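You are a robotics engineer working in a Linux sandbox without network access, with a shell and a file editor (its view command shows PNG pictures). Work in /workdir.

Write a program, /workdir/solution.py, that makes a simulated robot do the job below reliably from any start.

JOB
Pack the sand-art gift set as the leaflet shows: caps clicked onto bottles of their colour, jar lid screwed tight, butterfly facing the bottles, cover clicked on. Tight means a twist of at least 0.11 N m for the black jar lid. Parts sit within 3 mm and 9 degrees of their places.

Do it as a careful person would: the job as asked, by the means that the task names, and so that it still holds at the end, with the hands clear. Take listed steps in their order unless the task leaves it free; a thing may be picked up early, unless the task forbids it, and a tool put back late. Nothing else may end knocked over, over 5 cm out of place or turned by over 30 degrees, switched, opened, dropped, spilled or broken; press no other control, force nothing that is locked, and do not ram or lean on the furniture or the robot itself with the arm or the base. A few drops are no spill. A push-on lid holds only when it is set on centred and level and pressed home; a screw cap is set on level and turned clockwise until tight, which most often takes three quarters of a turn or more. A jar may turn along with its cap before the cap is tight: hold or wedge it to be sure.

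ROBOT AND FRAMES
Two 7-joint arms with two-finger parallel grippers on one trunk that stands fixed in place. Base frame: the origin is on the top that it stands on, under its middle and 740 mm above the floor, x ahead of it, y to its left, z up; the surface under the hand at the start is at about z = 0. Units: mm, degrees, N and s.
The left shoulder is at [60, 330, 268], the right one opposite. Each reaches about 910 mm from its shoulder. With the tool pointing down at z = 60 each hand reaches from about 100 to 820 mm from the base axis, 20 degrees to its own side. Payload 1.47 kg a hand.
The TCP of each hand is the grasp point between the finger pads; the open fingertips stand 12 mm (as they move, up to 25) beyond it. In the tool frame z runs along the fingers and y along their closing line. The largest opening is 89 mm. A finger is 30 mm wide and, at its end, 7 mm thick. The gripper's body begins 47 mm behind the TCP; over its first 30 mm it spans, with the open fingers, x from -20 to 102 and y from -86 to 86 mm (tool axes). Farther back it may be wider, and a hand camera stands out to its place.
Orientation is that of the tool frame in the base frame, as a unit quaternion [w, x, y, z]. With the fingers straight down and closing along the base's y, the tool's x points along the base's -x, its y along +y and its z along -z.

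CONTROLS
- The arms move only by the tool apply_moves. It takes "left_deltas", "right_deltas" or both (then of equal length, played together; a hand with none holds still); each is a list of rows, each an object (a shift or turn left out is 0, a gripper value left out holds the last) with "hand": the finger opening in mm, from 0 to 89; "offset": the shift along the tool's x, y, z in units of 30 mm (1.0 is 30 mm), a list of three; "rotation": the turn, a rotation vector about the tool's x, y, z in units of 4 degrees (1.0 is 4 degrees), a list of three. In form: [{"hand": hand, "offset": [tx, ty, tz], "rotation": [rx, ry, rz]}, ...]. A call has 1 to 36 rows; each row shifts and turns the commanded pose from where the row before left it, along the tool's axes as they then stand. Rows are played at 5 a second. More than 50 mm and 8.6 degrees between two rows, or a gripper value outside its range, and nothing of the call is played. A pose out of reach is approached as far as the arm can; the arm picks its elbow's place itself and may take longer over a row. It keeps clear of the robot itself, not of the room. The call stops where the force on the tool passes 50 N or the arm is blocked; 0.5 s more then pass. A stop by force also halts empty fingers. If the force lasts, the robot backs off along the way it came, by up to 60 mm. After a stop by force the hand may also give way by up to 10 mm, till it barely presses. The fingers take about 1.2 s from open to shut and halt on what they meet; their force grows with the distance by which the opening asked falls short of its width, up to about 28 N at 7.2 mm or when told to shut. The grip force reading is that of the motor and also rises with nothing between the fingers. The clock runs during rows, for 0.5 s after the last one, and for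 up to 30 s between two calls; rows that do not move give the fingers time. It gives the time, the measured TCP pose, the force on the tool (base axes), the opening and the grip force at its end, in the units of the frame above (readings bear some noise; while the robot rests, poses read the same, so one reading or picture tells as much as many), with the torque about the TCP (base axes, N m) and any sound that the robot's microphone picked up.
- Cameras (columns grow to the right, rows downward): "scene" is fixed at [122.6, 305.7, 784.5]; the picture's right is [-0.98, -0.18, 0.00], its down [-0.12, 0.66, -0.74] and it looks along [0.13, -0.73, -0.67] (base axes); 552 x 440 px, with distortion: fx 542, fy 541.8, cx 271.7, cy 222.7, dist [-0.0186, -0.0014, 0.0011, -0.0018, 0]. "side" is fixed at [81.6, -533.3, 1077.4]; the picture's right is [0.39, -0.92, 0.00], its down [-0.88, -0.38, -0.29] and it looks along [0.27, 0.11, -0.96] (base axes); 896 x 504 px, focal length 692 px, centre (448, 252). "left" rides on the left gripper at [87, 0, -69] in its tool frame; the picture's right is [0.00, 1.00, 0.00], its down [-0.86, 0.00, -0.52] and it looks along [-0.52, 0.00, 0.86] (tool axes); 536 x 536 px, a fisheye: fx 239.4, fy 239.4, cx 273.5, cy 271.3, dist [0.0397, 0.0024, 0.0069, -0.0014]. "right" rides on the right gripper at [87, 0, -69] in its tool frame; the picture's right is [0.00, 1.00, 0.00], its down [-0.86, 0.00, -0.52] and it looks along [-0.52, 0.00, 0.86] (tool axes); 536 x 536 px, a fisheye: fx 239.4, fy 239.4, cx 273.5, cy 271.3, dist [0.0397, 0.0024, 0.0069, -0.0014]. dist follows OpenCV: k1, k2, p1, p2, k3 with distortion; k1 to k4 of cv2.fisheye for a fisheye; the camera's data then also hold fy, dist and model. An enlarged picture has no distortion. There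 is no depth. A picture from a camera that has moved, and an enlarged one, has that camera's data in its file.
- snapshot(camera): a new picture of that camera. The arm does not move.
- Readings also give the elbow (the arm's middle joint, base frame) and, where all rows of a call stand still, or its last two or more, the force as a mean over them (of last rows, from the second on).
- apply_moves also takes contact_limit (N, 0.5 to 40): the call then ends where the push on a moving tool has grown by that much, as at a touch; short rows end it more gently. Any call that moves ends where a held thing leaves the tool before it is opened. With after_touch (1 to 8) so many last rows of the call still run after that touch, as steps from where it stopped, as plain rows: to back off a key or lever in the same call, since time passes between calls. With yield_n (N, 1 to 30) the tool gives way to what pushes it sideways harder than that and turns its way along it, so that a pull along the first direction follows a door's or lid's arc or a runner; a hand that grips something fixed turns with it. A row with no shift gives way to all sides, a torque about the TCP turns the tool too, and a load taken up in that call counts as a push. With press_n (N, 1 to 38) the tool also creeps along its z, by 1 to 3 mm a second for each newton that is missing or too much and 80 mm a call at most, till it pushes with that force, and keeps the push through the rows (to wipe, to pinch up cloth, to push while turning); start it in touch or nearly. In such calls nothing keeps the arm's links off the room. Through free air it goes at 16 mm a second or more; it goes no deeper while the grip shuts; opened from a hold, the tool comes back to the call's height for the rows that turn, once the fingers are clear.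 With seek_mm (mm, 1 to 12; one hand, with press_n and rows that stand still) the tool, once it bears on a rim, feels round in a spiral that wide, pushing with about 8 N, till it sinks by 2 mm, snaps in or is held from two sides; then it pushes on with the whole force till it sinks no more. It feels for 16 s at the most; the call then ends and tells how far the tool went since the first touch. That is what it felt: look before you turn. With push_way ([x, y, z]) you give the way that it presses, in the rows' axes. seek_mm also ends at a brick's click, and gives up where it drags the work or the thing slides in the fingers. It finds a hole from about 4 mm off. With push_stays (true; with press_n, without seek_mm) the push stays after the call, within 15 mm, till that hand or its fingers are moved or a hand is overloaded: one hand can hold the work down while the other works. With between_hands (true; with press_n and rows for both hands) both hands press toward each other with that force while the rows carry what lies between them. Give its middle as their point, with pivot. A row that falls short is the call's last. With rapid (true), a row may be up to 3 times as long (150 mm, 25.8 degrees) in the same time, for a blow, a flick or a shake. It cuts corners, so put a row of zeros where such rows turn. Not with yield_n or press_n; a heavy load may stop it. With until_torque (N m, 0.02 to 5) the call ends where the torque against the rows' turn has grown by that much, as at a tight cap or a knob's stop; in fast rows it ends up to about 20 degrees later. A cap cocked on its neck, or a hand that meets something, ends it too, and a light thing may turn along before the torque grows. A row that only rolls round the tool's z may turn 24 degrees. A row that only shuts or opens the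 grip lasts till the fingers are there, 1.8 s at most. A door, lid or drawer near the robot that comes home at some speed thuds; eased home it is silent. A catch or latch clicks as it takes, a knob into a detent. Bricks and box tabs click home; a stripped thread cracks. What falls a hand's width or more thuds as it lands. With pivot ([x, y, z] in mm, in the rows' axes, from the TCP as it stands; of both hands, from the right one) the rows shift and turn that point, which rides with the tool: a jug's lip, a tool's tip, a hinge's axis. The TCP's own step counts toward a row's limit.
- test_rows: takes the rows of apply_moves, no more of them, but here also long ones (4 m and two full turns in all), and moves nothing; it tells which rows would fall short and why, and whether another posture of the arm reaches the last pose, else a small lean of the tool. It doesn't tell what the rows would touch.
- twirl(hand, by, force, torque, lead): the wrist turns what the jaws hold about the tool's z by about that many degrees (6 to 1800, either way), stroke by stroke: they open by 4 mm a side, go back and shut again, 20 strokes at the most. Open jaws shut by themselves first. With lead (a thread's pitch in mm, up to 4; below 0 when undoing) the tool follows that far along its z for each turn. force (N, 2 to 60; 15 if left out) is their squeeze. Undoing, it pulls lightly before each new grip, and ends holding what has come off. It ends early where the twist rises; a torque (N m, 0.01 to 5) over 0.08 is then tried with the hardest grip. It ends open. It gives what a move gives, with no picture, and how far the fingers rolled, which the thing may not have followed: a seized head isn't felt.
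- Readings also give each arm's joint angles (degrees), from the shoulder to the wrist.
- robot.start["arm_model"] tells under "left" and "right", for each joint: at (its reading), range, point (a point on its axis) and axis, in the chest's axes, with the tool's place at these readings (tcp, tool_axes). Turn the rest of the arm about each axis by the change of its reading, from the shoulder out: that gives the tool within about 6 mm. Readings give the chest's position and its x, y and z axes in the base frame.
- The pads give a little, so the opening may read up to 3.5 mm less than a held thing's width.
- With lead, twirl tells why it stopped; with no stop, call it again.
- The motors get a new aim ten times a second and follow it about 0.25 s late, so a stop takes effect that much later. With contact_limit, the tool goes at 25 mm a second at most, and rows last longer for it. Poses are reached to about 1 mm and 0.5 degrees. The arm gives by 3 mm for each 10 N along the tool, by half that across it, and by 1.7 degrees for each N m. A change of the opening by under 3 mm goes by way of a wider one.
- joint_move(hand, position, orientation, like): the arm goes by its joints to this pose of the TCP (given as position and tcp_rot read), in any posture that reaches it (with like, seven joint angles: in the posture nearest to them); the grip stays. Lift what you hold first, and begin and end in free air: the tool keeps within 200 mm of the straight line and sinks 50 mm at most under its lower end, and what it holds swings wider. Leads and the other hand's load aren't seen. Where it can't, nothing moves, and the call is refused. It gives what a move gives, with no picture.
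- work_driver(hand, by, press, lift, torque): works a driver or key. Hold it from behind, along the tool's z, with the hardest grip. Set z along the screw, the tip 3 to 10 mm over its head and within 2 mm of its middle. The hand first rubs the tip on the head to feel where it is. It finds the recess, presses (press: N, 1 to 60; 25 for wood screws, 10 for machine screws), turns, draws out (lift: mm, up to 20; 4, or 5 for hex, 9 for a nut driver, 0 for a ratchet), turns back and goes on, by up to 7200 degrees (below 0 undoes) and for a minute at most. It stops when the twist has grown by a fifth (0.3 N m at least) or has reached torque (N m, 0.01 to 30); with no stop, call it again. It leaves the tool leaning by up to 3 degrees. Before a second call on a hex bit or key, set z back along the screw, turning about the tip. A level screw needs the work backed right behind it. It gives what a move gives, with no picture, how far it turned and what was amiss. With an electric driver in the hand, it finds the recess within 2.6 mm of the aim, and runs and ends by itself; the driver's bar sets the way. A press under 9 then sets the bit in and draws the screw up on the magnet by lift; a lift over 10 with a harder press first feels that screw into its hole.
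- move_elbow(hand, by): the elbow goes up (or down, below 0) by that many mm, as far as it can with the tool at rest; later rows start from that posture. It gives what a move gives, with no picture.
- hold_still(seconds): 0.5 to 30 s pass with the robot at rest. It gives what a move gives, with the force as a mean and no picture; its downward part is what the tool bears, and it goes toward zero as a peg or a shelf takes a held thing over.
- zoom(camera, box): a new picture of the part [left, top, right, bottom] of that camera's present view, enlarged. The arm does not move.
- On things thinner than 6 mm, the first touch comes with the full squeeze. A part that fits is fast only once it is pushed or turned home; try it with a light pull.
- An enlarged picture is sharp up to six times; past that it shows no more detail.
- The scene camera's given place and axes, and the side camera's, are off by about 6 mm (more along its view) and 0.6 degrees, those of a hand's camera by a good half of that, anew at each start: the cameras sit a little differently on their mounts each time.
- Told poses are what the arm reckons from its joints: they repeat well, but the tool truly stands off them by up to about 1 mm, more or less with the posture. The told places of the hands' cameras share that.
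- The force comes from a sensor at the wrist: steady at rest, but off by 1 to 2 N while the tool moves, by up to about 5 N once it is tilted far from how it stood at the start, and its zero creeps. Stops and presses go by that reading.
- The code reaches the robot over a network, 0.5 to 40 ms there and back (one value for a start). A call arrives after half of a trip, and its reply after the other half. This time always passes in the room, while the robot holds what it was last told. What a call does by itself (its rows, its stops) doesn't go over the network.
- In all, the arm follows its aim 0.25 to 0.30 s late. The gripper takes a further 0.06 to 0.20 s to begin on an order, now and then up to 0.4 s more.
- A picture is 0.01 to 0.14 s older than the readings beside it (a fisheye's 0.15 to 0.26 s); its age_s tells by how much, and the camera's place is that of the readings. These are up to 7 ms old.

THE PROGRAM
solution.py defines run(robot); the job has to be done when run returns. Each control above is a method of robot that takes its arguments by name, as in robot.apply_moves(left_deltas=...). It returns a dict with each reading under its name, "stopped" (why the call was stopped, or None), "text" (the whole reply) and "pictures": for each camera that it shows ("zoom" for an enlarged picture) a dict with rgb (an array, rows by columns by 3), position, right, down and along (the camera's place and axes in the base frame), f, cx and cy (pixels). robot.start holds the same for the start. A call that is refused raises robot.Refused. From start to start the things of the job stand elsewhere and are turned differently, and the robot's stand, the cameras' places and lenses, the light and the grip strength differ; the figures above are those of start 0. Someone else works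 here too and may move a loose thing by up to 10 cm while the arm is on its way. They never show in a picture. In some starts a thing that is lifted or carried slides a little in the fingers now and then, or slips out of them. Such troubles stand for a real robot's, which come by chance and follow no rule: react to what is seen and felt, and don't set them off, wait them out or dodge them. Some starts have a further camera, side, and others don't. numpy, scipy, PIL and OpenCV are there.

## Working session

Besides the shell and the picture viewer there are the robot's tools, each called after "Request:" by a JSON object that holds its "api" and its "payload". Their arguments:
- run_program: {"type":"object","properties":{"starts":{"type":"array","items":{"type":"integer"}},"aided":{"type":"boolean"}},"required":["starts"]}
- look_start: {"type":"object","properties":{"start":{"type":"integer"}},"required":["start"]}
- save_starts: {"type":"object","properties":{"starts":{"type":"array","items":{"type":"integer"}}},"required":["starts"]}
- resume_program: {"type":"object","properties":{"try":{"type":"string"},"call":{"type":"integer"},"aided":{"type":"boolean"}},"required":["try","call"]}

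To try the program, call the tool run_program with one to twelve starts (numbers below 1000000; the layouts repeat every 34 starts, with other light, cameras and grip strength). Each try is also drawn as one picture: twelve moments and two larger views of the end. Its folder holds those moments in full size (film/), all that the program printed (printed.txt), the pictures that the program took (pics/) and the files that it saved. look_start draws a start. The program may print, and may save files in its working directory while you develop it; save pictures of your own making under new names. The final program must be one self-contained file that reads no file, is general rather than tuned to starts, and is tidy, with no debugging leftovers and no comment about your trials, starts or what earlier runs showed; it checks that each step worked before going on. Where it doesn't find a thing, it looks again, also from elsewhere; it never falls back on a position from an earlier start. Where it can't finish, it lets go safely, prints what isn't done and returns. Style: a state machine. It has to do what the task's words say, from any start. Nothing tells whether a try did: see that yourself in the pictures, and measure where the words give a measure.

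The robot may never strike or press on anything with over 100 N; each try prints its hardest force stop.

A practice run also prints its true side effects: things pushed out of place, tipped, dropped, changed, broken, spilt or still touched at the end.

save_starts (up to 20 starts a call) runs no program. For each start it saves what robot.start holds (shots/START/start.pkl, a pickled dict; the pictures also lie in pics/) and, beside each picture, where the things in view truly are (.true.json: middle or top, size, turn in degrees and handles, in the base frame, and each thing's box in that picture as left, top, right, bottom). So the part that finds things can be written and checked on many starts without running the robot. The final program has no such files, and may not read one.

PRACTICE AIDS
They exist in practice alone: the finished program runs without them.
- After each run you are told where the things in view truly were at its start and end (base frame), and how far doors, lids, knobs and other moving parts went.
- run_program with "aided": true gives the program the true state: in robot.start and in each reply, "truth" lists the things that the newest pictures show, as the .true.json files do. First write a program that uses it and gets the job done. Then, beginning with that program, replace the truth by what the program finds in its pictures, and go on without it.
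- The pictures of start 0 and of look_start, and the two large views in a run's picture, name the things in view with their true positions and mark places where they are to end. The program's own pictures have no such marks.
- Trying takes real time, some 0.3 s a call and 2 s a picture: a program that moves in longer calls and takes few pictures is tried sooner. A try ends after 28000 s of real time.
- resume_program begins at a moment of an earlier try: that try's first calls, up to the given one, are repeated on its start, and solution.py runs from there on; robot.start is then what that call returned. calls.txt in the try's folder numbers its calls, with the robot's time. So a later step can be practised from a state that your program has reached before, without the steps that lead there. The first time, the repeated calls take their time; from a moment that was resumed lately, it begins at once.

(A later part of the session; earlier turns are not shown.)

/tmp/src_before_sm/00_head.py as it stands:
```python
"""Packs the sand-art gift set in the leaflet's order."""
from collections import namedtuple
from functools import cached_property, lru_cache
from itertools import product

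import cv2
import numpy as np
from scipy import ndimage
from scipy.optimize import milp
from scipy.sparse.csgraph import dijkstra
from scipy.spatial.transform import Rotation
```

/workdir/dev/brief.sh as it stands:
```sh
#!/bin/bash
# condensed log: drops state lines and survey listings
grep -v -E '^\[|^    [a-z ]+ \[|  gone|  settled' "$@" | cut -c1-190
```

Request:
{"api": "run_program", "payload": {"starts": [102,105,106,109,112,114,115,129], "aided": true}}

```text
start 102: the program ran to its end; ended at 229 s after 189 calls; force stops 0; side effects: none; picture: runs/029_start102/film.png
truly, at the start (base frame, mm): red sand bottle middle [307.0, -698.0, 39.0], turned -164.0 degrees; yellow sand bottle middle [569.0, -690.0, 14.0], turned -97.0 degrees; green sand bottle middle [306.0, -376.0, 39.0], turned -150.0 degrees; blue sand bottle middle [240.0, -337.0, 39.0], turned 35.0 degrees; pink sand bottle middle [208.0, -686.0, 39.0], turned -4.0 degrees; glitter jar middle [369.0, -585.0, 33.0], turned -106.0 degrees; orange funnel middle [176.0, -535.0, 22.0], turned -72.0 degrees; stick tube middle [229.0, -112.0, 46.0], turned 115.0 degrees; teal brush middle [271.0, -425.0, 47.0], turned -90.0 degrees; butterfly card pack middle [271.0, -155.0, 51.0], turned -90.0 degrees; red nozzle cap middle [300.0, -581.0, 25.0], turned -47.0 degrees; yellow nozzle cap middle [452.0, -719.0, 25.0], turned -42.0 degrees; green nozzle cap middle [445.0, -547.0, 25.0], turned -18.0 degrees; blue nozzle cap middle [162.0, -421.0, 13.0], turned 27.0 degrees; pink nozzle cap middle [286.0, -489.0, 25.0], turned -115.0 degrees; black jar lid middle [379.0, -693.0, 18.0], turned 24.0 degrees
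truly, at the end (base frame, mm): red sand bottle middle [436.0, -337.0, 45.0], turned 167.0 degrees; yellow sand bottle middle [370.0, -550.0, 26.0], turned -113.0 degrees; green sand bottle middle [306.0, -376.0, 39.0], turned -150.0 degrees; blue sand bottle middle [240.0, -337.0, 39.0], turned 35.0 degrees; pink sand bottle middle [208.0, -686.0, 39.0], turned -4.0 degrees; glitter jar middle [369.0, -586.0, 33.0], turned -105.0 degrees; orange funnel middle [176.0, -535.0, 22.0], turned -72.0 degrees; stick tube middle [229.0, -112.0, 46.0], turned 115.0 degrees; teal brush middle [271.0, -425.0, 47.0], turned -90.0 degrees; butterfly card pack middle [271.0, -155.0, 51.0], turned -90.0 degrees; red nozzle cap middle [300.0, -581.0, 25.0], turned -47.0 degrees; yellow nozzle cap middle [452.0, -719.0, 25.0], turned -41.0 degrees; green nozzle cap middle [445.0, -547.0, 25.0], turned -18.0 degrees; blue nozzle cap middle [162.0, -421.0, 13.0], turned 27.0 degrees; pink nozzle cap middle [286.0, -489.0, 25.0], turned -115.0 degrees; black jar lid middle [379.0, -693.0, 18.0], turned 24.0 degrees
CARRY, yellow bottle: the arm does not get there
CARRY, yellow bottle: the arm does not get there
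CARRY, yellow bottle: the arm does not get there
CARRY, yellow bottle: the arm does not get there
CARRY, yellow bottle: the arm does not get there
CARRY, yellow bottle: the arm does not get there
CARRY, yellow bottle: the arm does not get there
CARRY, yellow bottle: the arm does not get there
Not done: yellow bottle, green bottle, blue bottle, pink bottle, red cap, yellow cap, green cap, blue cap, pink cap, jar, lid, funnel, tube, brush, card, cover

start 105: the program ran to its end; ended at 514 s after 278 calls; force stops 0; side effects: none; picture: runs/029_start105/film.png
truly, at the start (base frame, mm): red sand bottle middle [154.0, -175.0, 14.0], turned 89.0 degrees; yellow sand bottle middle [562.0, -450.0, 27.0], turned 51.0 degrees; green sand bottle middle [416.0, -305.0, 39.0], turned 73.0 degrees; blue sand bottle middle [270.0, -222.0, 39.0], turned 145.0 degrees; pink sand bottle middle [557.0, -401.0, 27.0], turned 91.0 degrees; glitter jar middle [345.0, -453.0, 33.0], turned 0.0 degrees; orange funnel middle [219.0, 68.0, 34.0], turned -103.0 degrees; stick tube middle [237.0, -381.0, 46.0], turned 66.0 degrees; teal brush middle [271.0, -175.0, 47.0], turned -90.0 degrees; butterfly card pack middle [271.0, 95.0, 51.0], turned -90.0 degrees; red nozzle cap middle [301.0, -277.0, 25.0], turned 30.0 degrees; yellow nozzle cap middle [276.0, -427.0, 25.0], turned 141.0 degrees; green nozzle cap middle [228.0, -64.0, 25.0], turned 151.0 degrees; blue nozzle cap middle [429.0, -382.0, 25.0], turned 173.0 degrees; pink nozzle cap middle [511.0, -340.0, 25.0], turned 90.0 degrees; black jar lid middle [197.0, -250.0, 14.0], turned 51.0 degrees
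truly, at the end (base frame, mm): red sand bottle middle [154.0, -175.0, 14.0], turned 89.0 degrees; yellow sand bottle middle [562.0, -450.0, 27.0], turned 51.0 degrees; green sand bottle middle [416.0, -305.0, 39.0], turned 73.0 degrees; blue sand bottle middle [270.0, -222.0, 39.0], turned 145.0 degrees; pink sand bottle middle [557.0, -401.0, 27.0], turned 91.0 degrees; glitter jar middle [345.0, -453.0, 33.0], turned 0.0 degrees; orange funnel middle [219.0, 68.0, 34.0], turned -103.0 degrees; stick tube middle [237.0, -381.0, 46.0], turned 66.0 degrees; teal brush middle [271.0, -175.0, 47.0], turned -90.0 degrees; butterfly card pack middle [271.0, 95.0, 51.0], turned -90.0 degrees; red nozzle cap middle [301.0, -277.0, 25.0], turned 30.0 degrees; yellow nozzle cap middle [276.0, -427.0, 25.0], turned 141.0 degrees; green nozzle cap middle [228.0, -64.0, 25.0], turned 151.0 degrees; blue nozzle cap middle [429.0, -382.0, 25.0], turned 173.0 degrees; pink nozzle cap middle [511.0, -340.0, 25.0], turned 90.0 degrees; black jar lid middle [197.0, -250.0, 14.0], turned 51.0 degrees
APPROACH, red bottle: no free way for the arm
APPROACH, red bottle: no free way for the arm
APPROACH, red bottle: no free way for the arm
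APPROACH, red bottle: no free way for the arm
APPROACH, red bottle: no free way for the arm
APPROACH, red bottle: no free way for the arm
APPROACH, red bottle: no free way for the arm
APPROACH, red bottle: no free way for the arm
Not done: red bottle, yellow bottle, green bottle, blue bottle, pink bottle, red cap, yellow cap, green cap, blue cap, pink cap, jar, lid, funnel, tube, brush, card, cover

start 106: the program ran to its end; ended at 555 s after 323 calls; force stops 0; side effects: none; picture: runs/029_start106/film.png
truly, at the start (base frame, mm): red sand bottle middle [324.0, -500.0, 39.0], turned 83.0 degrees; yellow sand bottle middle [157.0, -468.0, 14.0], turned 83.0 degrees; green sand bottle middle [172.0, -304.0, 14.0], turned 96.0 degrees; blue sand bottle middle [295.0, -372.0, 39.0], turned 17.0 degrees; pink sand bottle middle [424.0, -346.0, 39.0], turned 1.0 degrees; glitter jar middle [537.0, -467.0, 21.0], turned -135.0 degrees; orange funnel middle [225.0, -141.0, 34.0], turned 2.0 degrees; stick tube middle [176.0, -236.0, 34.0], turned 120.0 degrees; teal brush middle [271.0, -225.0, 47.0], turned -90.0 degrees; butterfly card pack middle [271.0, 45.0, 51.0], turned -90.0 degrees; red nozzle cap middle [532.0, -526.0, 17.0], turned 78.0 degrees; yellow nozzle cap middle [407.0, -443.0, 25.0], turned 44.0 degrees; green nozzle cap middle [286.0, -293.0, 25.0], turned -170.0 degrees; blue nozzle cap middle [218.0, -374.0, 25.0], turned -113.0 degrees; pink nozzle cap middle [358.0, -409.0, 25.0], turned 151.0 degrees; black jar lid middle [273.0, -435.0, 18.0], turned -109.0 degrees
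truly, at the end (base frame, mm): red sand bottle middle [436.0, -137.0, 45.0], turned 7.0 degrees; yellow sand bottle middle [157.0, -468.0, 14.0], turned 83.0 degrees; green sand bottle middle [172.0, -304.0, 14.0], turned 96.0 degrees; blue sand bottle middle [295.0, -372.0, 39.0], turned 17.0 degrees; pink sand bottle middle [424.0, -346.0, 39.0], turned 1.0 degrees; glitter jar middle [537.0, -467.0, 21.0], turned -135.0 degrees; orange funnel middle [225.0, -141.0, 34.0], turned 2.0 degrees; stick tube middle [176.0, -236.0, 34.0], turned 120.0 degrees; teal brush middle [271.0, -225.0, 47.0], turned -90.0 degrees; butterfly card pack middle [271.0, 45.0, 51.0], turned -90.0 degrees; red nozzle cap middle [532.0, -525.0, 17.0], turned 78.0 degrees; yellow nozzle cap middle [407.0, -443.0, 25.0], turned 44.0 degrees; green nozzle cap middle [286.0, -293.0, 25.0], turned -170.0 degrees; blue nozzle cap middle [218.0, -374.0, 25.0], turned -113.0 degrees; pink nozzle cap middle [358.0, -409.0, 25.0], turned 151.0 degrees; black jar lid middle [273.0, -435.0, 18.0], turned -109.0 degrees
APPROACH, yellow bottle: no free way for the arm
APPROACH, yellow bottle: no free way for the arm
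APPROACH, yellow bottle: no free way for the arm
APPROACH, yellow bottle: no free way for the arm
APPROACH, yellow bottle: no free way for the arm
APPROACH, yellow bottle: no free way for the arm
APPROACH, yellow bottle: no free way for the arm
APPROACH, yellow bottle: no free way for the arm
Not done: yellow bottle, green bottle, blue bottle, pink bottle, red cap, yellow cap, green cap, blue cap, pink cap, jar, lid, funnel, tube, brush, card, cover

start 109: the program ran to its end; ended at 947 s after 768 calls; force stops 0; side effects: none; picture: runs/029_start109/film.png
truly, at the start (base frame, mm): red sand bottle middle [164.0, -562.0, 27.0], turned 57.0 degrees; yellow sand bottle middle [246.0, -693.0, 39.0], turned 104.0 degrees; green sand bottle middle [187.0, -351.0, 27.0], turned 83.0 degrees; blue sand bottle middle [286.0, -628.0, 39.0], turned -142.0 degrees; pink sand bottle middle [414.0, -618.0, 39.0], turned -107.0 degrees; glitter jar middle [248.0, -527.0, 33.0], turned 1.0 degrees; orange funnel middle [237.0, -285.0, 34.0], turned 57.0 degrees; stick tube middle [172.0, -258.0, 34.0], turned -22.0 degrees; teal brush middle [271.0, -425.0, 47.0], turned -90.0 degrees; butterfly card pack middle [271.0, -155.0, 51.0], turned -90.0 degrees; red nozzle cap middle [552.0, -651.0, 13.0], turned -127.0 degrees; yellow nozzle cap middle [226.0, -466.0, 25.0], turned -109.0 degrees; green nozzle cap middle [313.0, -403.0, 25.0], turned -111.0 degrees; blue nozzle cap middle [420.0, -576.0, 25.0], turned -174.0 degrees; pink nozzle cap middle [544.0, -699.0, 13.0], turned 87.0 degrees; black jar lid middle [201.0, -633.0, 16.0], turned 87.0 degrees
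truly, at the end (base frame, mm): red sand bottle middle [437.0, -336.0, 45.0], turned 64.0 degrees; yellow sand bottle middle [438.0, -375.0, 45.0], turned -79.0 degrees; green sand bottle middle [437.0, -414.0, 45.0], turned 10.0 degrees; blue sand bottle middle [437.0, -452.0, 45.0], turned -166.0 degrees; pink sand bottle middle [437.0, -490.0, 45.0], turned -76.0 degrees; glitter jar middle [377.0, -342.0, 39.0], turned -35.0 degrees; orange funnel middle [376.0, -404.0, 42.0], turned -31.0 degrees; stick tube middle [377.0, -450.0, 52.0], turned -106.0 degrees; teal brush middle [376.0, -491.0, 53.0], turned -134.0 degrees; butterfly card pack middle [473.0, -414.0, 57.0], turned -90.0 degrees; red nozzle cap middle [437.0, -336.0, 75.0], turned 67.0 degrees; yellow nozzle cap middle [438.0, -375.0, 75.0], turned 167.0 degrees; green nozzle cap middle [437.0, -414.0, 75.0], turned 167.0 degrees; blue nozzle cap middle [437.0, -452.0, 75.0], turned 163.0 degrees; pink nozzle cap middle [437.0, -490.0, 75.0], turned 50.0 degrees; black jar lid middle [377.0, -342.0, 58.0], turned -137.0 degrees
The gift set is packed.

start 112: the program ran to its end; ended at 136 s after 79 calls; force stops 0; side effects: none; picture: runs/029_start112/film.png
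truly, at the start (base frame, mm): red sand bottle middle [557.0, -513.0, 14.0], turned 91.0 degrees; yellow sand bottle middle [555.0, -444.0, 27.0], turned 70.0 degrees; green sand bottle middle [421.0, -408.0, 39.0], turned -95.0 degrees; blue sand bottle middle [360.0, -422.0, 39.0], turned 142.0 degrees; pink sand bottle middle [270.0, -440.0, 39.0], turned -63.0 degrees; glitter jar middle [447.0, -517.0, 33.0], turned 25.0 degrees; orange funnel middle [184.0, -173.0, 14.0], turned 55.0 degrees; stick tube middle [176.0, -3.0, 34.0], turned -60.0 degrees; teal brush middle [271.0, -225.0, 47.0], turned -90.0 degrees; butterfly card pack middle [271.0, 45.0, 51.0], turned -90.0 degrees; red nozzle cap middle [227.0, -494.0, 25.0], turned -177.0 degrees; yellow nozzle cap middle [279.0, -302.0, 25.0], turned 140.0 degrees; green nozzle cap middle [190.0, -431.0, 13.0], turned 24.0 degrees; blue nozzle cap middle [184.0, -240.0, 13.0], turned 166.0 degrees; pink nozzle cap middle [182.0, -287.0, 13.0], turned 48.0 degrees; black jar lid middle [432.0, -353.0, 18.0], turned -87.0 degrees
truly, at the end (base frame, mm): red sand bottle middle [558.0, -513.0, 14.0], turned 91.0 degrees; yellow sand bottle middle [555.0, -444.0, 27.0], turned 70.0 degrees; green sand bottle middle [421.0, -408.0, 39.0], turned -95.0 degrees; blue sand bottle middle [360.0, -422.0, 39.0], turned 142.0 degrees; pink sand bottle middle [270.0, -440.0, 39.0], turned -63.0 degrees; glitter jar middle [447.0, -517.0, 33.0], turned 25.0 degrees; orange funnel middle [184.0, -173.0, 14.0], turned 55.0 degrees; stick tube middle [176.0, -3.0, 34.0], turned -60.0 degrees; teal brush middle [271.0, -225.0, 47.0], turned -90.0 degrees; butterfly card pack middle [271.0, 45.0, 51.0], turned -90.0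 degrees; red nozzle cap middle [227.0, -494.0, 25.0], turned -177.0 degrees; yellow nozzle cap middle [279.0, -302.0, 25.0], turned 140.0 degrees; green nozzle cap middle [190.0, -431.0, 13.0], turned 24.0 degrees; blue nozzle cap middle [184.0, -240.0, 13.0], turned 166.0 degrees; pink nozzle cap middle [182.0, -287.0, 13.0], turned 48.0 degrees; black jar lid middle [432.0, -353.0, 18.0], turned -87.0 degrees
CARRY, red bottle: no free way for the arm
CARRY, red bottle: no free way for the arm
CARRY, red bottle: no free way for the arm
CARRY, red bottle: no free way for the arm
CARRY, red bottle: no free way for the arm
CARRY, red bottle: no free way for the arm
CARRY, red bottle: no free way for the arm
CARRY, red bottle: no free way for the arm
Not done: red bottle, yellow bottle, green bottle, blue bottle, pink bottle, red cap, yellow cap, green cap, blue cap, pink cap, jar, lid, funnel, tube, brush, card, cover

start 114: the program ran to its end; ended at 1357 s after 1046 calls; force stops 0; side effects: none; picture: runs/029_start114/film.png
truly, at the start (base frame, mm): red sand bottle middle [217.0, -266.0, 39.0], turned -125.0 degrees; yellow sand bottle middle [570.0, -576.0, 27.0], turned -36.0 degrees; green sand bottle middle [210.0, -518.0, 39.0], turned -105.0 degrees; blue sand bottle middle [316.0, -546.0, 39.0], turned 173.0 degrees; pink sand bottle middle [155.0, -622.0, 14.0], turned 94.0 degrees; glitter jar middle [463.0, -473.0, 33.0], turned 101.0 degrees; orange funnel middle [166.0, -90.0, 22.0], turned -64.0 degrees; stick tube middle [312.0, -437.0, 46.0], turned 5.0 degrees; teal brush middle [271.0, -325.0, 47.0], turned -90.0 degrees; butterfly card pack middle [271.0, -55.0, 51.0], turned -90.0 degrees; red nozzle cap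 middle [252.0, -431.0, 25.0], turned 147.0 degrees; yellow nozzle cap middle [311.0, -234.0, 25.0], turned 174.0 degrees; green nozzle cap middle [175.0, -423.0, 11.0], turned 95.0 degrees; blue nozzle cap middle [180.0, -564.0, 13.0], turned 176.0 degrees; pink nozzle cap middle [423.0, -610.0, 25.0], turned 80.0 degrees; black jar lid middle [331.0, -600.0, 18.0], turned -90.0 degrees
truly, at the end (base frame, mm): red sand bottle middle [437.0, -238.0, 45.0], turned 155.0 degrees; yellow sand bottle middle [438.0, -275.0, 45.0], turned -67.0 degrees; green sand bottle middle [437.0, -312.0, 45.0], turned -151.0 degrees; blue sand bottle middle [437.0, -351.0, 45.0], turned -88.0 degrees; pink sand bottle middle [437.0, -389.0, 45.0], turned 65.0 degrees; glitter jar middle [378.0, -242.0, 39.0], turned 145.0 degrees; orange funnel middle [376.0, -304.0, 42.0], turned 167.0 degrees; stick tube middle [376.0, -351.0, 52.0], turned -59.0 degrees; teal brush middle [377.0, -390.0, 53.0], turned -156.0 degrees; butterfly card pack middle [473.0, -313.0, 57.0], turned -90.0 degrees; red nozzle cap middle [437.0, -238.0, 75.0], turned -125.0 degrees; yellow nozzle cap middle [438.0, -275.0, 75.0], turned -104.0 degrees; green nozzle cap middle [437.0, -312.0, 75.0], turned -29.0 degrees; blue nozzle cap middle [437.0, -351.0, 75.0], turned -77.0 degrees; pink nozzle cap middle [437.0, -389.0, 75.0], turned -89.0 degrees; black jar lid middle [378.0, -242.0, 58.0], turned 0.0 degrees
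APPROACH, red bottle: no longer there
APPROACH, yellow cap: the card is no longer there
The gift set is packed.

start 115: the program ran to its end; ended at 1082 s after 890 calls; force stops 0; side effects: none; picture: runs/029_start115/film.png
truly, at the start (base frame, mm): red sand bottle middle [223.0, -314.0, 39.0], turned -26.0 degrees; yellow sand bottle middle [234.0, -450.0, 39.0], turned -131.0 degrees; green sand bottle middle [365.0, -504.0, 39.0], turned 167.0 degrees; blue sand bottle middle [446.0, -475.0, 39.0], turned -5.0 degrees; pink sand bottle middle [315.0, -573.0, 39.0], turned 85.0 degrees; glitter jar middle [569.0, -588.0, 19.0], turned -89.0 degrees; orange funnel middle [298.0, -401.0, 34.0], turned 139.0 degrees; stick tube middle [210.0, -119.0, 46.0], turned -116.0 degrees; teal brush middle [271.0, -325.0, 47.0], turned -90.0 degrees; butterfly card pack middle [271.0, -55.0, 51.0], turned -90.0 degrees; red nozzle cap middle [489.0, -491.0, 25.0], turned 179.0 degrees; yellow nozzle cap middle [294.0, -217.0, 25.0], turned -101.0 degrees; green nozzle cap middle [209.0, -535.0, 25.0], turned 135.0 degrees; blue nozzle cap middle [181.0, -399.0, 13.0], turned -148.0 degrees; pink nozzle cap middle [175.0, -578.0, 13.0], turned 92.0 degrees; black jar lid middle [264.0, -550.0, 18.0], turned 82.0 degrees
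truly, at the end (base frame, mm): red sand bottle middle [437.0, -238.0, 45.0], turned 38.0 degrees; yellow sand bottle middle [438.0, -275.0, 45.0], turned -32.0 degrees; green sand bottle middle [438.0, -314.0, 45.0], turned 112.0 degrees; blue sand bottle middle [438.0, -350.0, 45.0], turned 72.0 degrees; pink sand bottle middle [438.0, -389.0, 45.0], turned 40.0 degrees; glitter jar middle [378.0, -242.0, 39.0], turned -149.0 degrees; orange funnel middle [378.0, -304.0, 42.0], turned -159.0 degrees; stick tube middle [377.0, -350.0, 52.0], turned 122.0 degrees; teal brush middle [377.0, -391.0, 53.0], turned -158.0 degrees; butterfly card pack middle [474.0, -314.0, 57.0], turned -90.0 degrees; red nozzle cap middle [437.0, -238.0, 75.0], turned -57.0 degrees; yellow nozzle cap middle [438.0, -275.0, 75.0], turned -98.0 degrees; green nozzle cap middle [438.0, -314.0, 75.0], turned 94.0 degrees; blue nozzle cap middle [438.0, -350.0, 75.0], turned -36.0 degrees; pink nozzle cap middle [438.0, -389.0, 75.0], turned 45.0 degrees; black jar lid middle [378.0, -242.0, 58.0], turned -97.0 degrees
APPROACH, jar: the lid is no longer there
APPROACH, jar: the lid is no longer there
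APPROACH, jar: the lid is no longer there
The gift set is packed.

start 129: the program ran to its end; ended at 1083 s after 862 calls; force stops 0; side effects: none; picture: runs/029_start129/film.png
truly, at the start (base frame, mm): red sand bottle middle [383.0, -480.0, 39.0], turned -48.0 degrees; yellow sand bottle middle [382.0, -371.0, 39.0], turned -82.0 degrees; green sand bottle middle [186.0, -274.0, 27.0], turned 149.0 degrees; blue sand bottle middle [441.0, -498.0, 39.0], turned -65.0 degrees; pink sand bottle middle [276.0, -327.0, 39.0], turned 150.0 degrees; glitter jar middle [305.0, -434.0, 33.0], turned -91.0 degrees; orange funnel middle [221.0, -175.0, 34.0], turned 75.0 degrees; stick tube middle [196.0, -10.0, 34.0], turned 106.0 degrees; teal brush middle [271.0, -225.0, 47.0], turned -90.0 degrees; butterfly card pack middle [271.0, 45.0, 51.0], turned -90.0 degrees; red nozzle cap middle [501.0, -360.0, 25.0], turned -35.0 degrees; yellow nozzle cap middle [285.0, -280.0, 25.0], turned -5.0 degrees; green nozzle cap middle [171.0, -477.0, 9.0], turned -57.0 degrees; blue nozzle cap middle [275.0, -529.0, 25.0], turned 119.0 degrees; pink nozzle cap middle [547.0, -438.0, 13.0], turned 81.0 degrees; black jar lid middle [325.0, -512.0, 18.0], turned -173.0 degrees
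truly, at the end (base frame, mm): red sand bottle middle [437.0, -136.0, 45.0], turned 16.0 degrees; yellow sand bottle middle [438.0, -174.0, 45.0], turned 31.0 degrees; green sand bottle middle [437.0, -212.0, 45.0], turned -169.0 degrees; blue sand bottle middle [437.0, -251.0, 45.0], turned -71.0 degrees; pink sand bottle middle [437.0, -288.0, 45.0], turned -143.0 degrees; glitter jar middle [378.0, -141.0, 39.0], turned 74.0 degrees; orange funnel middle [378.0, -202.0, 42.0], turned 89.0 degrees; stick tube middle [376.0, -250.0, 52.0], turned 122.0 degrees; teal brush middle [377.0, -290.0, 53.0], turned -41.0 degrees; butterfly card pack middle [473.0, -211.0, 57.0], turned -90.0 degrees; red nozzle cap middle [437.0, -136.0, 75.0], turned 122.0 degrees; yellow nozzle cap middle [438.0, -174.0, 75.0], turned 92.0 degrees; green nozzle cap middle [437.0, -212.0, 75.0], turned 1.0 degrees; blue nozzle cap middle [437.0, -251.0, 75.0], turned 124.0 degrees; pink nozzle cap middle [437.0, -288.0, 75.0], turned -93.0 degrees; black jar lid middle [378.0, -141.0, 58.0], turned -22.0 degrees
The gift set is packed.
```

```bash
cd /workdir && ls && wc -l src/* && ls runs/029 && cat dev/brief.sh
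```

```text
dev
pics
runs
shots
solution.py
src
start0
view
   12 src/00_head.py
  130 src/10_geometry.py
  160 src/20_body.py
  220 src/30_motion.py
   68 src/40_views.py
  207 src/45_shapes.py
   50 src/48_fitting.py
   88 src/50_room.py
  188 src/52_finding.py
  122 src/60_planner.py
  193 src/65_world.py
  151 src/70_scout.py
  331 src/80_job.py
 1920 totalls: cannot access 'runs/029': No such file or directory
```

```bash
cd /workdir && cat src/00_head.py src/10_geometry.py src/20_body.py
```

```text
"""Packs the sand-art gift set in the leaflet's order."""
from collections import namedtuple
from enum import Enum
from functools import cached_property, lru_cache
from itertools import product

import cv2
import numpy as np
from scipy import ndimage
from scipy.optimize import milp
from scipy.sparse.csgraph import dijkstra
from scipy.spatial.transform import Rotation
# ---------------------------------------------------------------- geometry

X, Y, UP = np.eye(3)
DOWN = np.diag([-1.0, 1.0, -1.0])


def unit(v):
    v = np.asarray(v, float)
    return v / np.maximum(np.linalg.norm(v, axis=-1, keepdims=True), 1e-12)


def spin(axis, degrees):
    """Rotation matrices about coordinate axis 0, 1 or 2, for one angle or an array of them."""
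    a = np.radians(np.asarray(degrees, float))
    i, j = (axis + 1) % 3, (axis + 2) % 3
    m = np.zeros(a.shape + (3, 3))
    m[..., axis, axis] = 1
    m[..., i, i] = m[..., j, j] = np.cos(a)
    m[..., j, i] = np.sin(a)
    m[..., i, j] = -np.sin(a)
    return m


def turn(vector):
    """The rotation matrix of a rotation vector in degrees."""
    return Rotation.from_rotvec(vector, degrees=True).as_matrix()


def turn_of(matrix):
    return Rotation.from_matrix(matrix).as_rotvec(degrees=True)


def angle_between(a, b):
    return np.degrees(np.arccos(np.clip(np.sum(unit(a) * unit(b), -1), -1, 1)))


def shortest_turn(a, b):
    """The smallest rotation that takes direction a to direction b."""
    return turn(unit(np.cross(a, b)) * angle_between(a, b))


def frame_along(axis):
    """A rotation whose third column is the axis."""
    side = unit(np.cross(axis, X if abs(axis[0]) < 0.8 else Y))
    return np.column_stack([side, np.cross(axis, side), axis])


def heading(degrees):
    return spin(2, degrees)[..., 0]


def tool_axes(yaw, pitch=0.0):
    """Fingers down, turned by yaw; a positive pitch raises the camera's side."""
    return spin(2, yaw) @ DOWN @ spin(1, pitch)


class Pose:
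    """A place and an orientation."""

    def __init__(self, p, R=np.eye(3)):
        self.p, self.R = np.array(p, float), np.array(R, float)

    def __matmul__(self, other):
        return Pose(self.at(other.p), self.R @ other.R)

    def __add__(self, shift):
        return Pose(self.p + shift, self.R)

    def at(self, points):
        return self.p + np.asarray(points, float) @ self.R.T

    def local(self, points):
        return (np.asarray(points, float) - self.p) @ self.R

    def inverse(self):
        return Pose(-self.p @ self.R, self.R.T)

    @property
    def axis(self):
        return self.R[:, 2]

    @property
    def tilt(self):
        return float(angle_between(self.axis, UP))


class Solid:
    """An obstacle: a box, or a cylinder about its z axis."""

    def __init__(self, pose, low, high, is_round=False):
        low, high = np.array(low, float), np.array(high, float)
        self.pose = Pose(pose.at((low + high) / 2), pose.R)
        self.half, self.is_round = (high - low) / 2, is_round
        self.extent = np.abs(pose.R) @ self.half

    @classmethod
    def cylinder(cls, pose, radius, z0, z1):
        return cls(pose, (-radius, -radius, z0), (radius, radius, z1), True)

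    def distance(self, points):
        q = np.abs(self.pose.local(points))
        if self.is_round:
            d = np.stack([np.hypot(q[..., 0], q[..., 1]), q[..., 2]], -1) - self.half[1:]
        else:
            d = q - self.half
        return np.sqrt(np.sum(np.maximum(d, 0) ** 2, -1)) + np.minimum(d.max(-1), 0)

    def hides(self, eye, points):
        """For which points the line of sight from the eye passes through the solid."""
        start = self.pose.local(eye)
        way = self.pose.local(points) - start + 1e-9
        ends = np.stack([(-self.half - start) / way, (self.half - start) / way])
        enter, leave = ends.min(0).max(-1), ends.max(0).min(-1)
        if self.is_round:
            a, b = np.sum(way[..., :2] ** 2, -1), way[..., :2] @ start[:2]
            root = np.sqrt(np.maximum(b * b - a * (start[:2] @ start[:2] - self.half[0] ** 2), 0))
            enter, leave = np.maximum(enter, (-b - root) / a), np.minimum(leave, (-b + root) / a)
        return (enter < leave) & (leave > 0) & (enter < 0.995)


def clearance(centres, radii, solids, enough=45.0):
    """The least gap between each set of balls (the last but one axis) and the solids, up to enough."""
    gap = np.full(centres.shape[:-2], enough)
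    sets, radii = centres.reshape((-1,) + centres.shape[-2:]), np.broadcast_to(radii, centres.shape[-2])
    low, high = sets.min(0) - radii[:, None] - enough, sets.max(0) + radii[:, None] + enough
    places, extents = np.reshape([(solid.pose.p, solid.extent) for solid in solids], (-1, 2, 1, 3)).swapaxes(0, 1)
    for solid, near in zip(solids, np.all((low < places + extents) & (high > places - extents), -1)):
        if near.any():
            gap = np.minimum(gap, (solid.distance(centres[..., near, :]) - radii[near]).min(-1))
    return gap
# ---------------------------------------------------------------- the robot's body

SHOULDERS = {"left": np.array([60.0, 330.0, 268.0]), "right": np.array([60.0, -330.0, 268.0])}
JOINT_SIGNS = {"left": np.array([-1, 1, -1, 1, -1, 1, -1]), "right": np.ones(7)}
JOINT_LOW = np.array([-175, -116, -175, -3, -175, -95, -175])
JOINT_HIGH = np.array([175, 118, 175, 181, 175, 178, 175])
LINK_OFFSETS = np.array([(0, 0, 0), (0, 0, 0), (0, 0, 293), (52.5, 0, 0), (-77.5, 0, 342.5),
                         (0, 0, 0), (-76, 0, 97), (0, 0, 150)], float)
LINK_CAPSULES = [  # link, the path of its middle line, radius
    (1, [(0, 0, 0), (0, 82, 0), (0, 82, 105), (0, 0, 105)], 53),
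    (1, [(0, 0, 140), (0, 0, 220)], 46),
    (2, [(0, 0, -55), (52, 8, 0), (52, -40, 0)], 47),
    (3, [(0, -80, 0), (-77, -78, 85), (-77, 0, 85)], 46),
    (3, [(-77, 0, 120), (-77, 0, 180)], 41),
    (4, [(0, -12, -140), (0, -56, -80), (0, -56, -35)], 36),
    (5, [(0, -54, 0), (0, 16, 0)], 40),
    (5, [(-38, 0, 0), (-76, 0, 0), (-76, 0, 85)], 43),
]
FULLY_OPEN = 89.0
CAMERA_MOUNT = Pose((86.7, 0, -69.3), spin(1, -31.1) @ spin(2, 90))


def link_balls():
    balls = []
    for link, path, radius in LINK_CAPSULES:
        path = np.array(path, float)
        balls.append((link, *path[0], radius))
        for a, b in zip(path, path[1:]):
            steps = int(np.ceil(np.linalg.norm(b - a) / 42))
            balls += [(link, *(a + (b - a) * (k + 1) / steps), radius) for k in range(steps)]
    balls = np.array(balls)
    return balls[:, 0].astype(int), balls[:, 1:4], balls[:, 4]


BALL_LINKS, BALL_CENTRES, BALL_RADII = link_balls()


def fingertip(width):
    """How far the fingertips stand beyond the TCP at this opening."""
    return np.sqrt(55 ** 2 - (width / 2 - 9) ** 2) - 30


def hand_balls(width):
    """Balls (x, y, z, radius) that cover the gripper, in the tool frame."""
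    tip, half = fingertip(width), width / 2
    knuckle = np.array([0, np.interp(width, [0, 25, 50, 89], [43, 54, 65, 78]),
                        np.interp(width, [0, 25, 50, 89], [-42, -48, -54, -68])])
    pin = np.array([0, half + 9, tip - 47])
    finger = [(x, half + 3.5, tip - z, 3.5) for x in (-12, -4, 4, 12) for z in (3.3, 11, 20, 34)]
    finger += [(x, half + y, tip - 0.3, 0.3) for x in (-14.7, 14.7) for y in (0.3, 6.7)]
    finger += [(x, half + 7, tip - z, 6) for x in (-3, 3) for z in (16, 30)]
    finger += [(*(pin + x * X), 10) for x in (-5, 5)] + [(*(pin + knuckle) / 2, 10), (*knuckle, 11)]
    side = finger + [(x, y, -55, 10) for x in (-11, 21) for y in (14, 42)]
    side += [(4, 22, -88, 31), (0, 12, -125, 38), (-46, 7, -91, 12), (-46, 7, -110, 12)]
    middle = [(0, 0, -160, 39), (0, -42, -165, 12), (91, 0, -82, 21), (68, 0, -101, 9), (50, 0, -112, 9)]
    side = np.array(side, float)
    return np.vstack([side, side * [1, -1, 1, 1], middle])


def hand_solids(tool, width):
    """Boxes that cover what the hand's camera sees of the hand."""
    tip, half = fingertip(width), width / 2
    boxes = [((-20, -95, -140), (36, 95, -44))]
    for side in (-1, 1):
        for x, y0, y1, z0, z1 in ((17, half - 1, half + 9, tip - 44, tip + 2),
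                                  (11, half, half + 16, tip - 44, tip - 8),
                                  (17, max(half - 20, 0), half + 45, -50, tip - 38)):
            boxes.append(((-x, min(side * y0, side * y1), z0), (x, max(side * y0, side * y1), z1)))
    return [Solid(tool, *box) for box in boxes]


def link_frames(side, q):
    """Origins and axes of the seven links and the tool, for rows of joint angles."""
    q = np.atleast_2d(q) * JOINT_SIGNS[side]
    p, R = np.tile(SHOULDERS[side], (len(q), 1)), np.tile(np.eye(3), (len(q), 1, 1))
    origins, axes = [], []
    for i, offset in enumerate(LINK_OFFSETS):
        p = p + R @ offset
        R = R @ (spin(2, 180) if i == 7 else spin(2 - i % 2, q[:, i]))
        origins.append(p)
        axes.append(R)
    return np.stack(origins, 1), np.stack(axes, 1)


def tool_pose(side, q):
    origins, axes = link_frames(side, q)
    return Pose(origins[0, 7], axes[0, 7])


def body_balls(side, q, carried):
    """Centres of the arm's balls, and of the balls that ride with the tool."""
    origins, axes = link_frames(side, q)
    centres = BALL_CENTRES * [1, JOINT_SIGNS[side][0], 1]
    arm = origins[:, BALL_LINKS] + np.einsum("nbij,bj->nbi", axes[:, BALL_LINKS], centres)
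    hand = origins[:, 7, None] + carried[:, :3] @ axes[:, 7].transpose(0, 2, 1)
    return arm, hand


def postures(side, pose, step=4.0):
    """The joint angles that put the tool at the pose, sampled over the last joint."""
    q7 = np.arange(-170.0, 171.0, step)
    R6 = pose.R @ spin(2, 180 - q7)
    wrist = pose.at(-LINK_OFFSETS[7]) - R6 @ LINK_OFFSETS[6] - SHOULDERS[side]
    upper, fore = LINK_OFFSETS[2] + LINK_OFFSETS[3], LINK_OFFSETS[4]
    cosine = (np.sum(wrist ** 2, 1) - upper @ upper - fore @ fore) / (
        2 * np.linalg.norm(upper) * np.linalg.norm(fore))
    u = unit(wrist)
    ux, uz = np.sum(u * R6[..., 0], 1), np.sum(u * R6[..., 2], 1)
    found = []
    with np.errstate(invalid="ignore", divide="ignore"):
        q4 = np.degrees(np.arccos(cosine) + np.arctan2(upper[0], upper[2]) - np.arctan2(fore[0], fore[2]))
        v = unit(spin(1, -q4) @ upper + fore)
        for flip in (1, -1):
            q6 = -np.degrees(np.arctan2(ux, uz) + flip * np.arccos(v[:, 2] / np.hypot(ux, uz)))
            R5 = R6 @ spin(1, -q6)
            z = R5[..., 2]
            x = (u - v[:, 2:] * z) / v[:, :1]
            R4 = np.stack([x, np.cross(z, x), z], -1)
            q5 = np.degrees(np.arctan2(np.sum(R4[..., 1] * R5[..., 0], 1), np.sum(x * R5[..., 0], 1)))
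            R3 = R4 @ spin(1, -q4)
            for s in (1, -1):
                q1, q2, q3 = np.degrees([np.arctan2(s * R3[:, 1, 2], s * R3[:, 0, 2]),
                                         s * np.arccos(R3[:, 2, 2]),
                                         np.arctan2(s * R3[:, 2, 1], -s * R3[:, 2, 0])])
                found.append(np.column_stack([q1, q2, q3, q4, q5, (q6 + 180) % 360 - 180, q7]))
    q = np.vstack(found) * JOINT_SIGNS[side]
    return q[np.all((q > JOINT_LOW + 4) & (q < JOINT_HIGH - 1), 1)]


def follow(side, q, pose, steps=3):
    """Where rows of joint angles end up when the tool goes to a nearby pose with the least motion."""
    q = np.array(q, float, ndmin=2)
    for k in range(steps + 2):
        origins, axes = link_frames(side, q)
        spins = np.stack([axes[:, i, :, 2 - i % 2] for i in range(7)], 1) * JOINT_SIGNS[side][:, None]
        jacobian = np.concatenate([np.cross(spins, origins[:, 7:] - origins[:, :7]) / 300, spins], 2)
        error = np.hstack([(pose.p - origins[:, 7]) / 300,
                           np.radians(turn_of(pose.R @ axes[:, 7].transpose(0, 2, 1)))])
        gram = jacobian.transpose(0, 2, 1) @ jacobian + 1e-4 * np.eye(6)
        change = (jacobian @ np.linalg.solve(gram, error[..., None]))[..., 0]
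        q += np.degrees(change) / max(steps - k, 1)
    return q


def self_gap(side, arm, hand, radii):
    """The least gap between parts of one arm that can meet."""
    def between(a, ra, b, rb):
        square = np.sum(a * a, 2)[:, :, None] + np.sum(b * b, 2)[:, None] - 2 * a @ b.transpose(0, 2, 1)
        return (np.sqrt(np.maximum(square, 0)) - ra[:, None] - rb).min((1, 2))

    near, fore, far = BALL_LINKS <= 1, (BALL_LINKS == 3) | (BALL_LINKS == 4), BALL_LINKS >= 4
    foot = Pose(SHOULDERS[side] * [1, 1, 0])
    column = [Solid.cylinder(foot, 48, 0, 268), Solid.cylinder(foot, 64, 0, 16),
              Solid(foot, (-100, -30, 0), (0, 30, 60))]
    moving = np.concatenate([arm[:, BALL_LINKS >= 2], hand], 1)
    return np.min([
        clearance(moving, np.append(BALL_RADII[BALL_LINKS >= 2], radii), column),
        between(np.concatenate([arm[:, far], hand], 1), np.append(BALL_RADII[far], radii),
                arm[:, near], BALL_RADII[near]),
        between(hand, radii, arm[:, fore], BALL_RADII[fore])], 0)
```

```bash
cd /workdir && cat src/30_motion.py
```

```text
# ---------------------------------------------------------------- planning and moving


class Trouble(Exception):
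    """A step did not work."""


class Space:
    """The room that one arm has, with a given opening and load."""

    def __init__(self, side, solids, width, load=()):
        self.side, self.solids = side, solids
        self.carried = np.vstack([hand_balls(width), np.reshape(load, (-1, 4))])

    def hand_gap(self, poses):
        p, R = np.array([o.p for o in poses]), np.array([o.R for o in poses])
        centres = p[:, None] + self.carried[:, :3] @ R.transpose(0, 2, 1)
        return clearance(centres, self.carried[:, 3], self.solids)

    def link_gap(self, q):
        """What the links have to spare, for rows of joint angles."""
        arm, hand = body_balls(self.side, q, self.carried)
        return np.minimum(clearance(arm, BALL_RADII, self.solids) - LINK_MARGIN,
                          self_gap(self.side, arm, hand, self.carried[:, 3]) - SELF_MARGIN)

    def gaps(self, q):
        hand = body_balls(self.side, q, self.carried)[1]
        return self.link_gap(q), clearance(hand, self.carried[:, 3], self.solids)

    def best_posture(self, pose, near, onward=()):
        """A posture for the pose from which straight moves also reach the onward poses, and its cost."""
        q = postures(self.side, pose)
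        costs = (np.linalg.norm((q - near) * JOINT_WEIGHTS, axis=1) * 0.25
                 + np.linalg.norm(np.maximum(np.abs(q) - EASY_ANGLES, 0), axis=1))
        best = (None, np.inf)
        for batch in np.split(np.argsort(costs)[:48], (6, 20)):
            if not len(batch) or costs[batch[0]] >= best[1]:
                break
            end, spare = q[batch], self.link_gap(q[batch])
            for goal in onward:
                if np.any(spare > 0):
                    end = follow(self.side, end, goal)
                    inside = np.all((end > JOINT_LOW + 2) & (end < JOINT_HIGH - 1), 1)
                    inside &= np.linalg.norm(link_frames(self.side, end)[0][:, 7] - goal.p, axis=1) < 1
                    spare = np.where(inside, np.minimum(spare, self.link_gap(end)), -1)
            total = np.where(spare > 0, costs[batch] + 2 * np.maximum(20 - spare, 0), np.inf)
            best = min(best, (q[batch[np.argmin(total)]], total.min()), key=lambda pair: pair[1])
        return best

    def route(self, start, goal, hub):
        """Postures that lead from start to goal along free straight lines in joint space.

        Detours rise and draw toward the hub. The hand keeps a wider berth away from both ends.
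        """
        ends = np.array([start, goal])
        tight = np.minimum(np.array(self.gaps(ends)) - 1, [[0], [TRAVEL_MARGIN]])

        def free(q, berth):
            apart = np.maximum(np.abs(q[:, None] - ends).max(2) - 5, 0)
            links, hand = self.gaps(q)
            return ((links > np.minimum((tight[0] + 0.4 * apart).min(1), 0))
                    & (hand > np.minimum((tight[1] + 0.8 * apart).min(1), berth)))

        def line_free(a, b, berth):
            q = np.linspace(a, b, int(np.abs(b - a).max() / 1.5) + 2)
            return free(q[::5], berth).all() and free(q, berth).all()

        if line_free(start, goal, BERTHS[0]):
            return [goal]
        for berth, stops in zip(BERTHS, (3, 5)):
            nodes = detours(self.side, np.linspace(start, goal, stops), hub)
            nodes = np.vstack([ends, nodes[free(nodes, berth)]])
            lengths, checked = np.linalg.norm((nodes[:, None] - nodes) * JOINT_WEIGHTS, axis=2) + 15, set()
            for _ in range(300):
                onward, path = dijkstra(lengths, indices=1, return_predecessors=True)[1], [0]
                while onward[path[-1]] >= 0:
                    path.append(onward[path[-1]])
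                if path[-1] != 1:
                    break
                for i, j in zip(path, path[1:]):
                    if (i, j) not in checked and not line_free(nodes[i], nodes[j], berth):
                        lengths[i, j] = lengths[j, i] = np.inf
                        break
                    checked.add((i, j))
                else:
                    return nodes[path[1:]]
        raise Trouble("no free way for the arm")


LINK_MARGIN, SELF_MARGIN, TRAVEL_MARGIN, BERTHS = 10.0, 6.0, 16.0, (42.0, 28.0)
JOINT_WEIGHTS = np.array([1, 1, 1, 1, 0.7, 0.7, 0.35])
GIVE = np.array([0.15, 0.15, 0.3])  # mm for each newton on the tool
EASY_ANGLES = np.array([70, 60, 25, 165, 25, 120, 150])


def detours(side, q, hub):
    """Postures with the tool higher, or nearer to the hub, than in these."""
    pulls, lifts = np.array(list(product((0, 0.2, 0.5, 1), (0, 40, 90, 160))) * len(q)).T[..., None]
    q = np.repeat(q, len(lifts) // len(q), 0)
    origins, axes = link_frames(side, q)
    q = follow(side, q, Pose(origins[:, 7] + pulls * (hub - origins[:, 7]) + lifts * UP, axes[:, 7]), 6)
    return q[np.all((q > JOINT_LOW + 4) & (q < JOINT_HIGH - 2), 1)]


class Arm:
    """One arm: its latest readings and its moves."""

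    def __init__(self, robot, side):
        self.robot, self.side = robot, side
        self.mount_error, self.sounds = np.zeros(6), ""
        self.read(robot.start)
        self.aim, self.free_force, self.free_torque = self.pose, self.force, self.torque
        self.first_view = self.view_in(robot.start, side)

    def read(self, reply):
        def value(name):
            return np.array(reply[f"{self.side}_{name}"], float)

        self.pose = Pose(value("position"), Rotation.from_quat(np.roll(value("tcp_rot"), -1)).as_matrix())
        self.force, self.torque, self.q = value("contact_force"), value("torque"), value("joint angles")
        self.width, self.squeeze = float(value("gripper_width")), float(value("grip_force"))
        self.stopped, self.text = reply.get("stopped"), reply["text"]
        self.sounds += str(reply.get("heard") or "")

    def solids(self):
        """Cylinders that cover the arm as it stands."""
        centres = body_balls(self.side, self.q, np.zeros((1, 4)))[0][0]
        return ([Solid.cylinder(Pose(p), r, -r, r) for p, r in zip(centres[::2], BALL_RADII[::2] + 12)]
                + [Solid.cylinder(self.pose, 112, -170, 30),
                   Solid.cylinder(Pose(SHOULDERS[self.side]), 64, -SHOULDERS[self.side][2], 0)])

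    def rows_to(self, goal, step):
        """Rows that take the commanded pose straight to the goal."""
        shift, twist = goal.p - self.aim.p, turn_of(self.aim.R.T @ goal.R)
        n = int(max(1, np.ceil(np.linalg.norm(shift) / step), np.ceil(np.linalg.norm(twist) / 8)))
        return [{"offset": (shift @ self.aim.R @ turn(twist * k / n) / n / 30).tolist(),
                 "rotation": (twist / n / 4).tolist()} for k in range(n)]

    def play(self, rows, **options):
        self.read(self.robot.apply_moves(**{self.side + "_deltas": rows}, **options))

    def line(self, goal, step=25.0, **options):
        """Moves the tool straight to the goal. Tells whether it got there without a stop."""
        rows = self.rows_to(goal, step)
        for k in range(0, len(rows), 36):
            self.play(rows[k:k + 36], **options)
            if self.stopped or "out of reach" in self.text:
                self.aim = self.pose
                return False
        self.aim = goal
        return True

    def place(self, goal):
        """Moves the tool to the goal, and makes up for what it falls short."""
        if not self.line(goal):
            raise Trouble("the hand was stopped in free air")
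        miss = goal.p - self.pose.p
        if np.linalg.norm(miss) > 0.25:
            self.line(goal + miss)
            self.aim = goal

    def lower(self, goal, force, step=3.0):
        """Lowers the tool toward the goal till it meets this force. Tells how far short it stopped."""
        self.line(goal, step, contact_limit=force)
        return self.pose.p[2] - goal.p[2]

    def press(self, force, rows=({},) * 5, **options):
        """Pushes straight down with this force while the rows are played."""
        self.play(list(rows), press_n=force, push_way=(-UP @ self.pose.R).tolist(), **options)

    def ease(self):
        """Takes the push off after a press."""
        self.play([{"offset": ((self.force - self.free_force) @ self.pose.R * GIVE / 30).tolist()}])
        self.aim = self.pose

    def tare(self):
        self.rest()
        self.free_force, self.free_torque = self.force, self.torque

    def grip(self, width):
        self.play([{"hand": float(np.clip(width, 0, FULLY_OPEN))}])

    def rest(self, seconds=0.5):
        self.read(self.robot.hold_still(seconds=seconds))

    def view_in(self, reply, name):
        return View(reply["pictures"][name], self.pose.p, self.width, self.mount_error)

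    def snapshot(self):
        return self.view_in(self.robot.snapshot(camera=self.side), self.side)

    def zoom(self, target, radius):
        """An enlarged view of a ball round the target."""
        lens, local = self.first_view, camera_on(self.pose, self.mount_error).local(target)
        half = np.clip(lens.focal[0] * radius / np.linalg.norm(local), 45, 150)
        middle = np.clip(lens.project(lens.pose.at(local)), half + 1, len(lens.rgb) - half - 1)
        box = np.round(np.append(middle - half, middle + half)).astype(int).tolist()
        return self.view_in(self.robot.zoom(camera=self.side, box=box), "zoom")

    def travel(self, goal, space, hub):
        """Takes the arm to a posture through free air."""
        for _ in range(4):
            if all(self.hop_to(q) for q in space.route(self.q, goal, hub)):
                return
        raise Trouble("the arm does not get there")

    def hop_to(self, goal):
        start = self.q
        for q in np.linspace(start, goal, int(np.max(np.abs(goal - start) * JOINT_WEIGHTS) / 55) + 2)[1:]:
            pose = tool_pose(self.side, q)
            try:
                self.read(self.robot.joint_move(
                    hand=self.side, position=pose.p.tolist(), like=q.tolist(),
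                    orientation=np.roll(Rotation.from_matrix(pose.R).as_quat(), 1).tolist()))
            except self.robot.Refused:
                return False
            self.aim = self.pose if self.stopped else pose
            if self.stopped:
                raise Trouble("the arm met something on its way")
        return True
```

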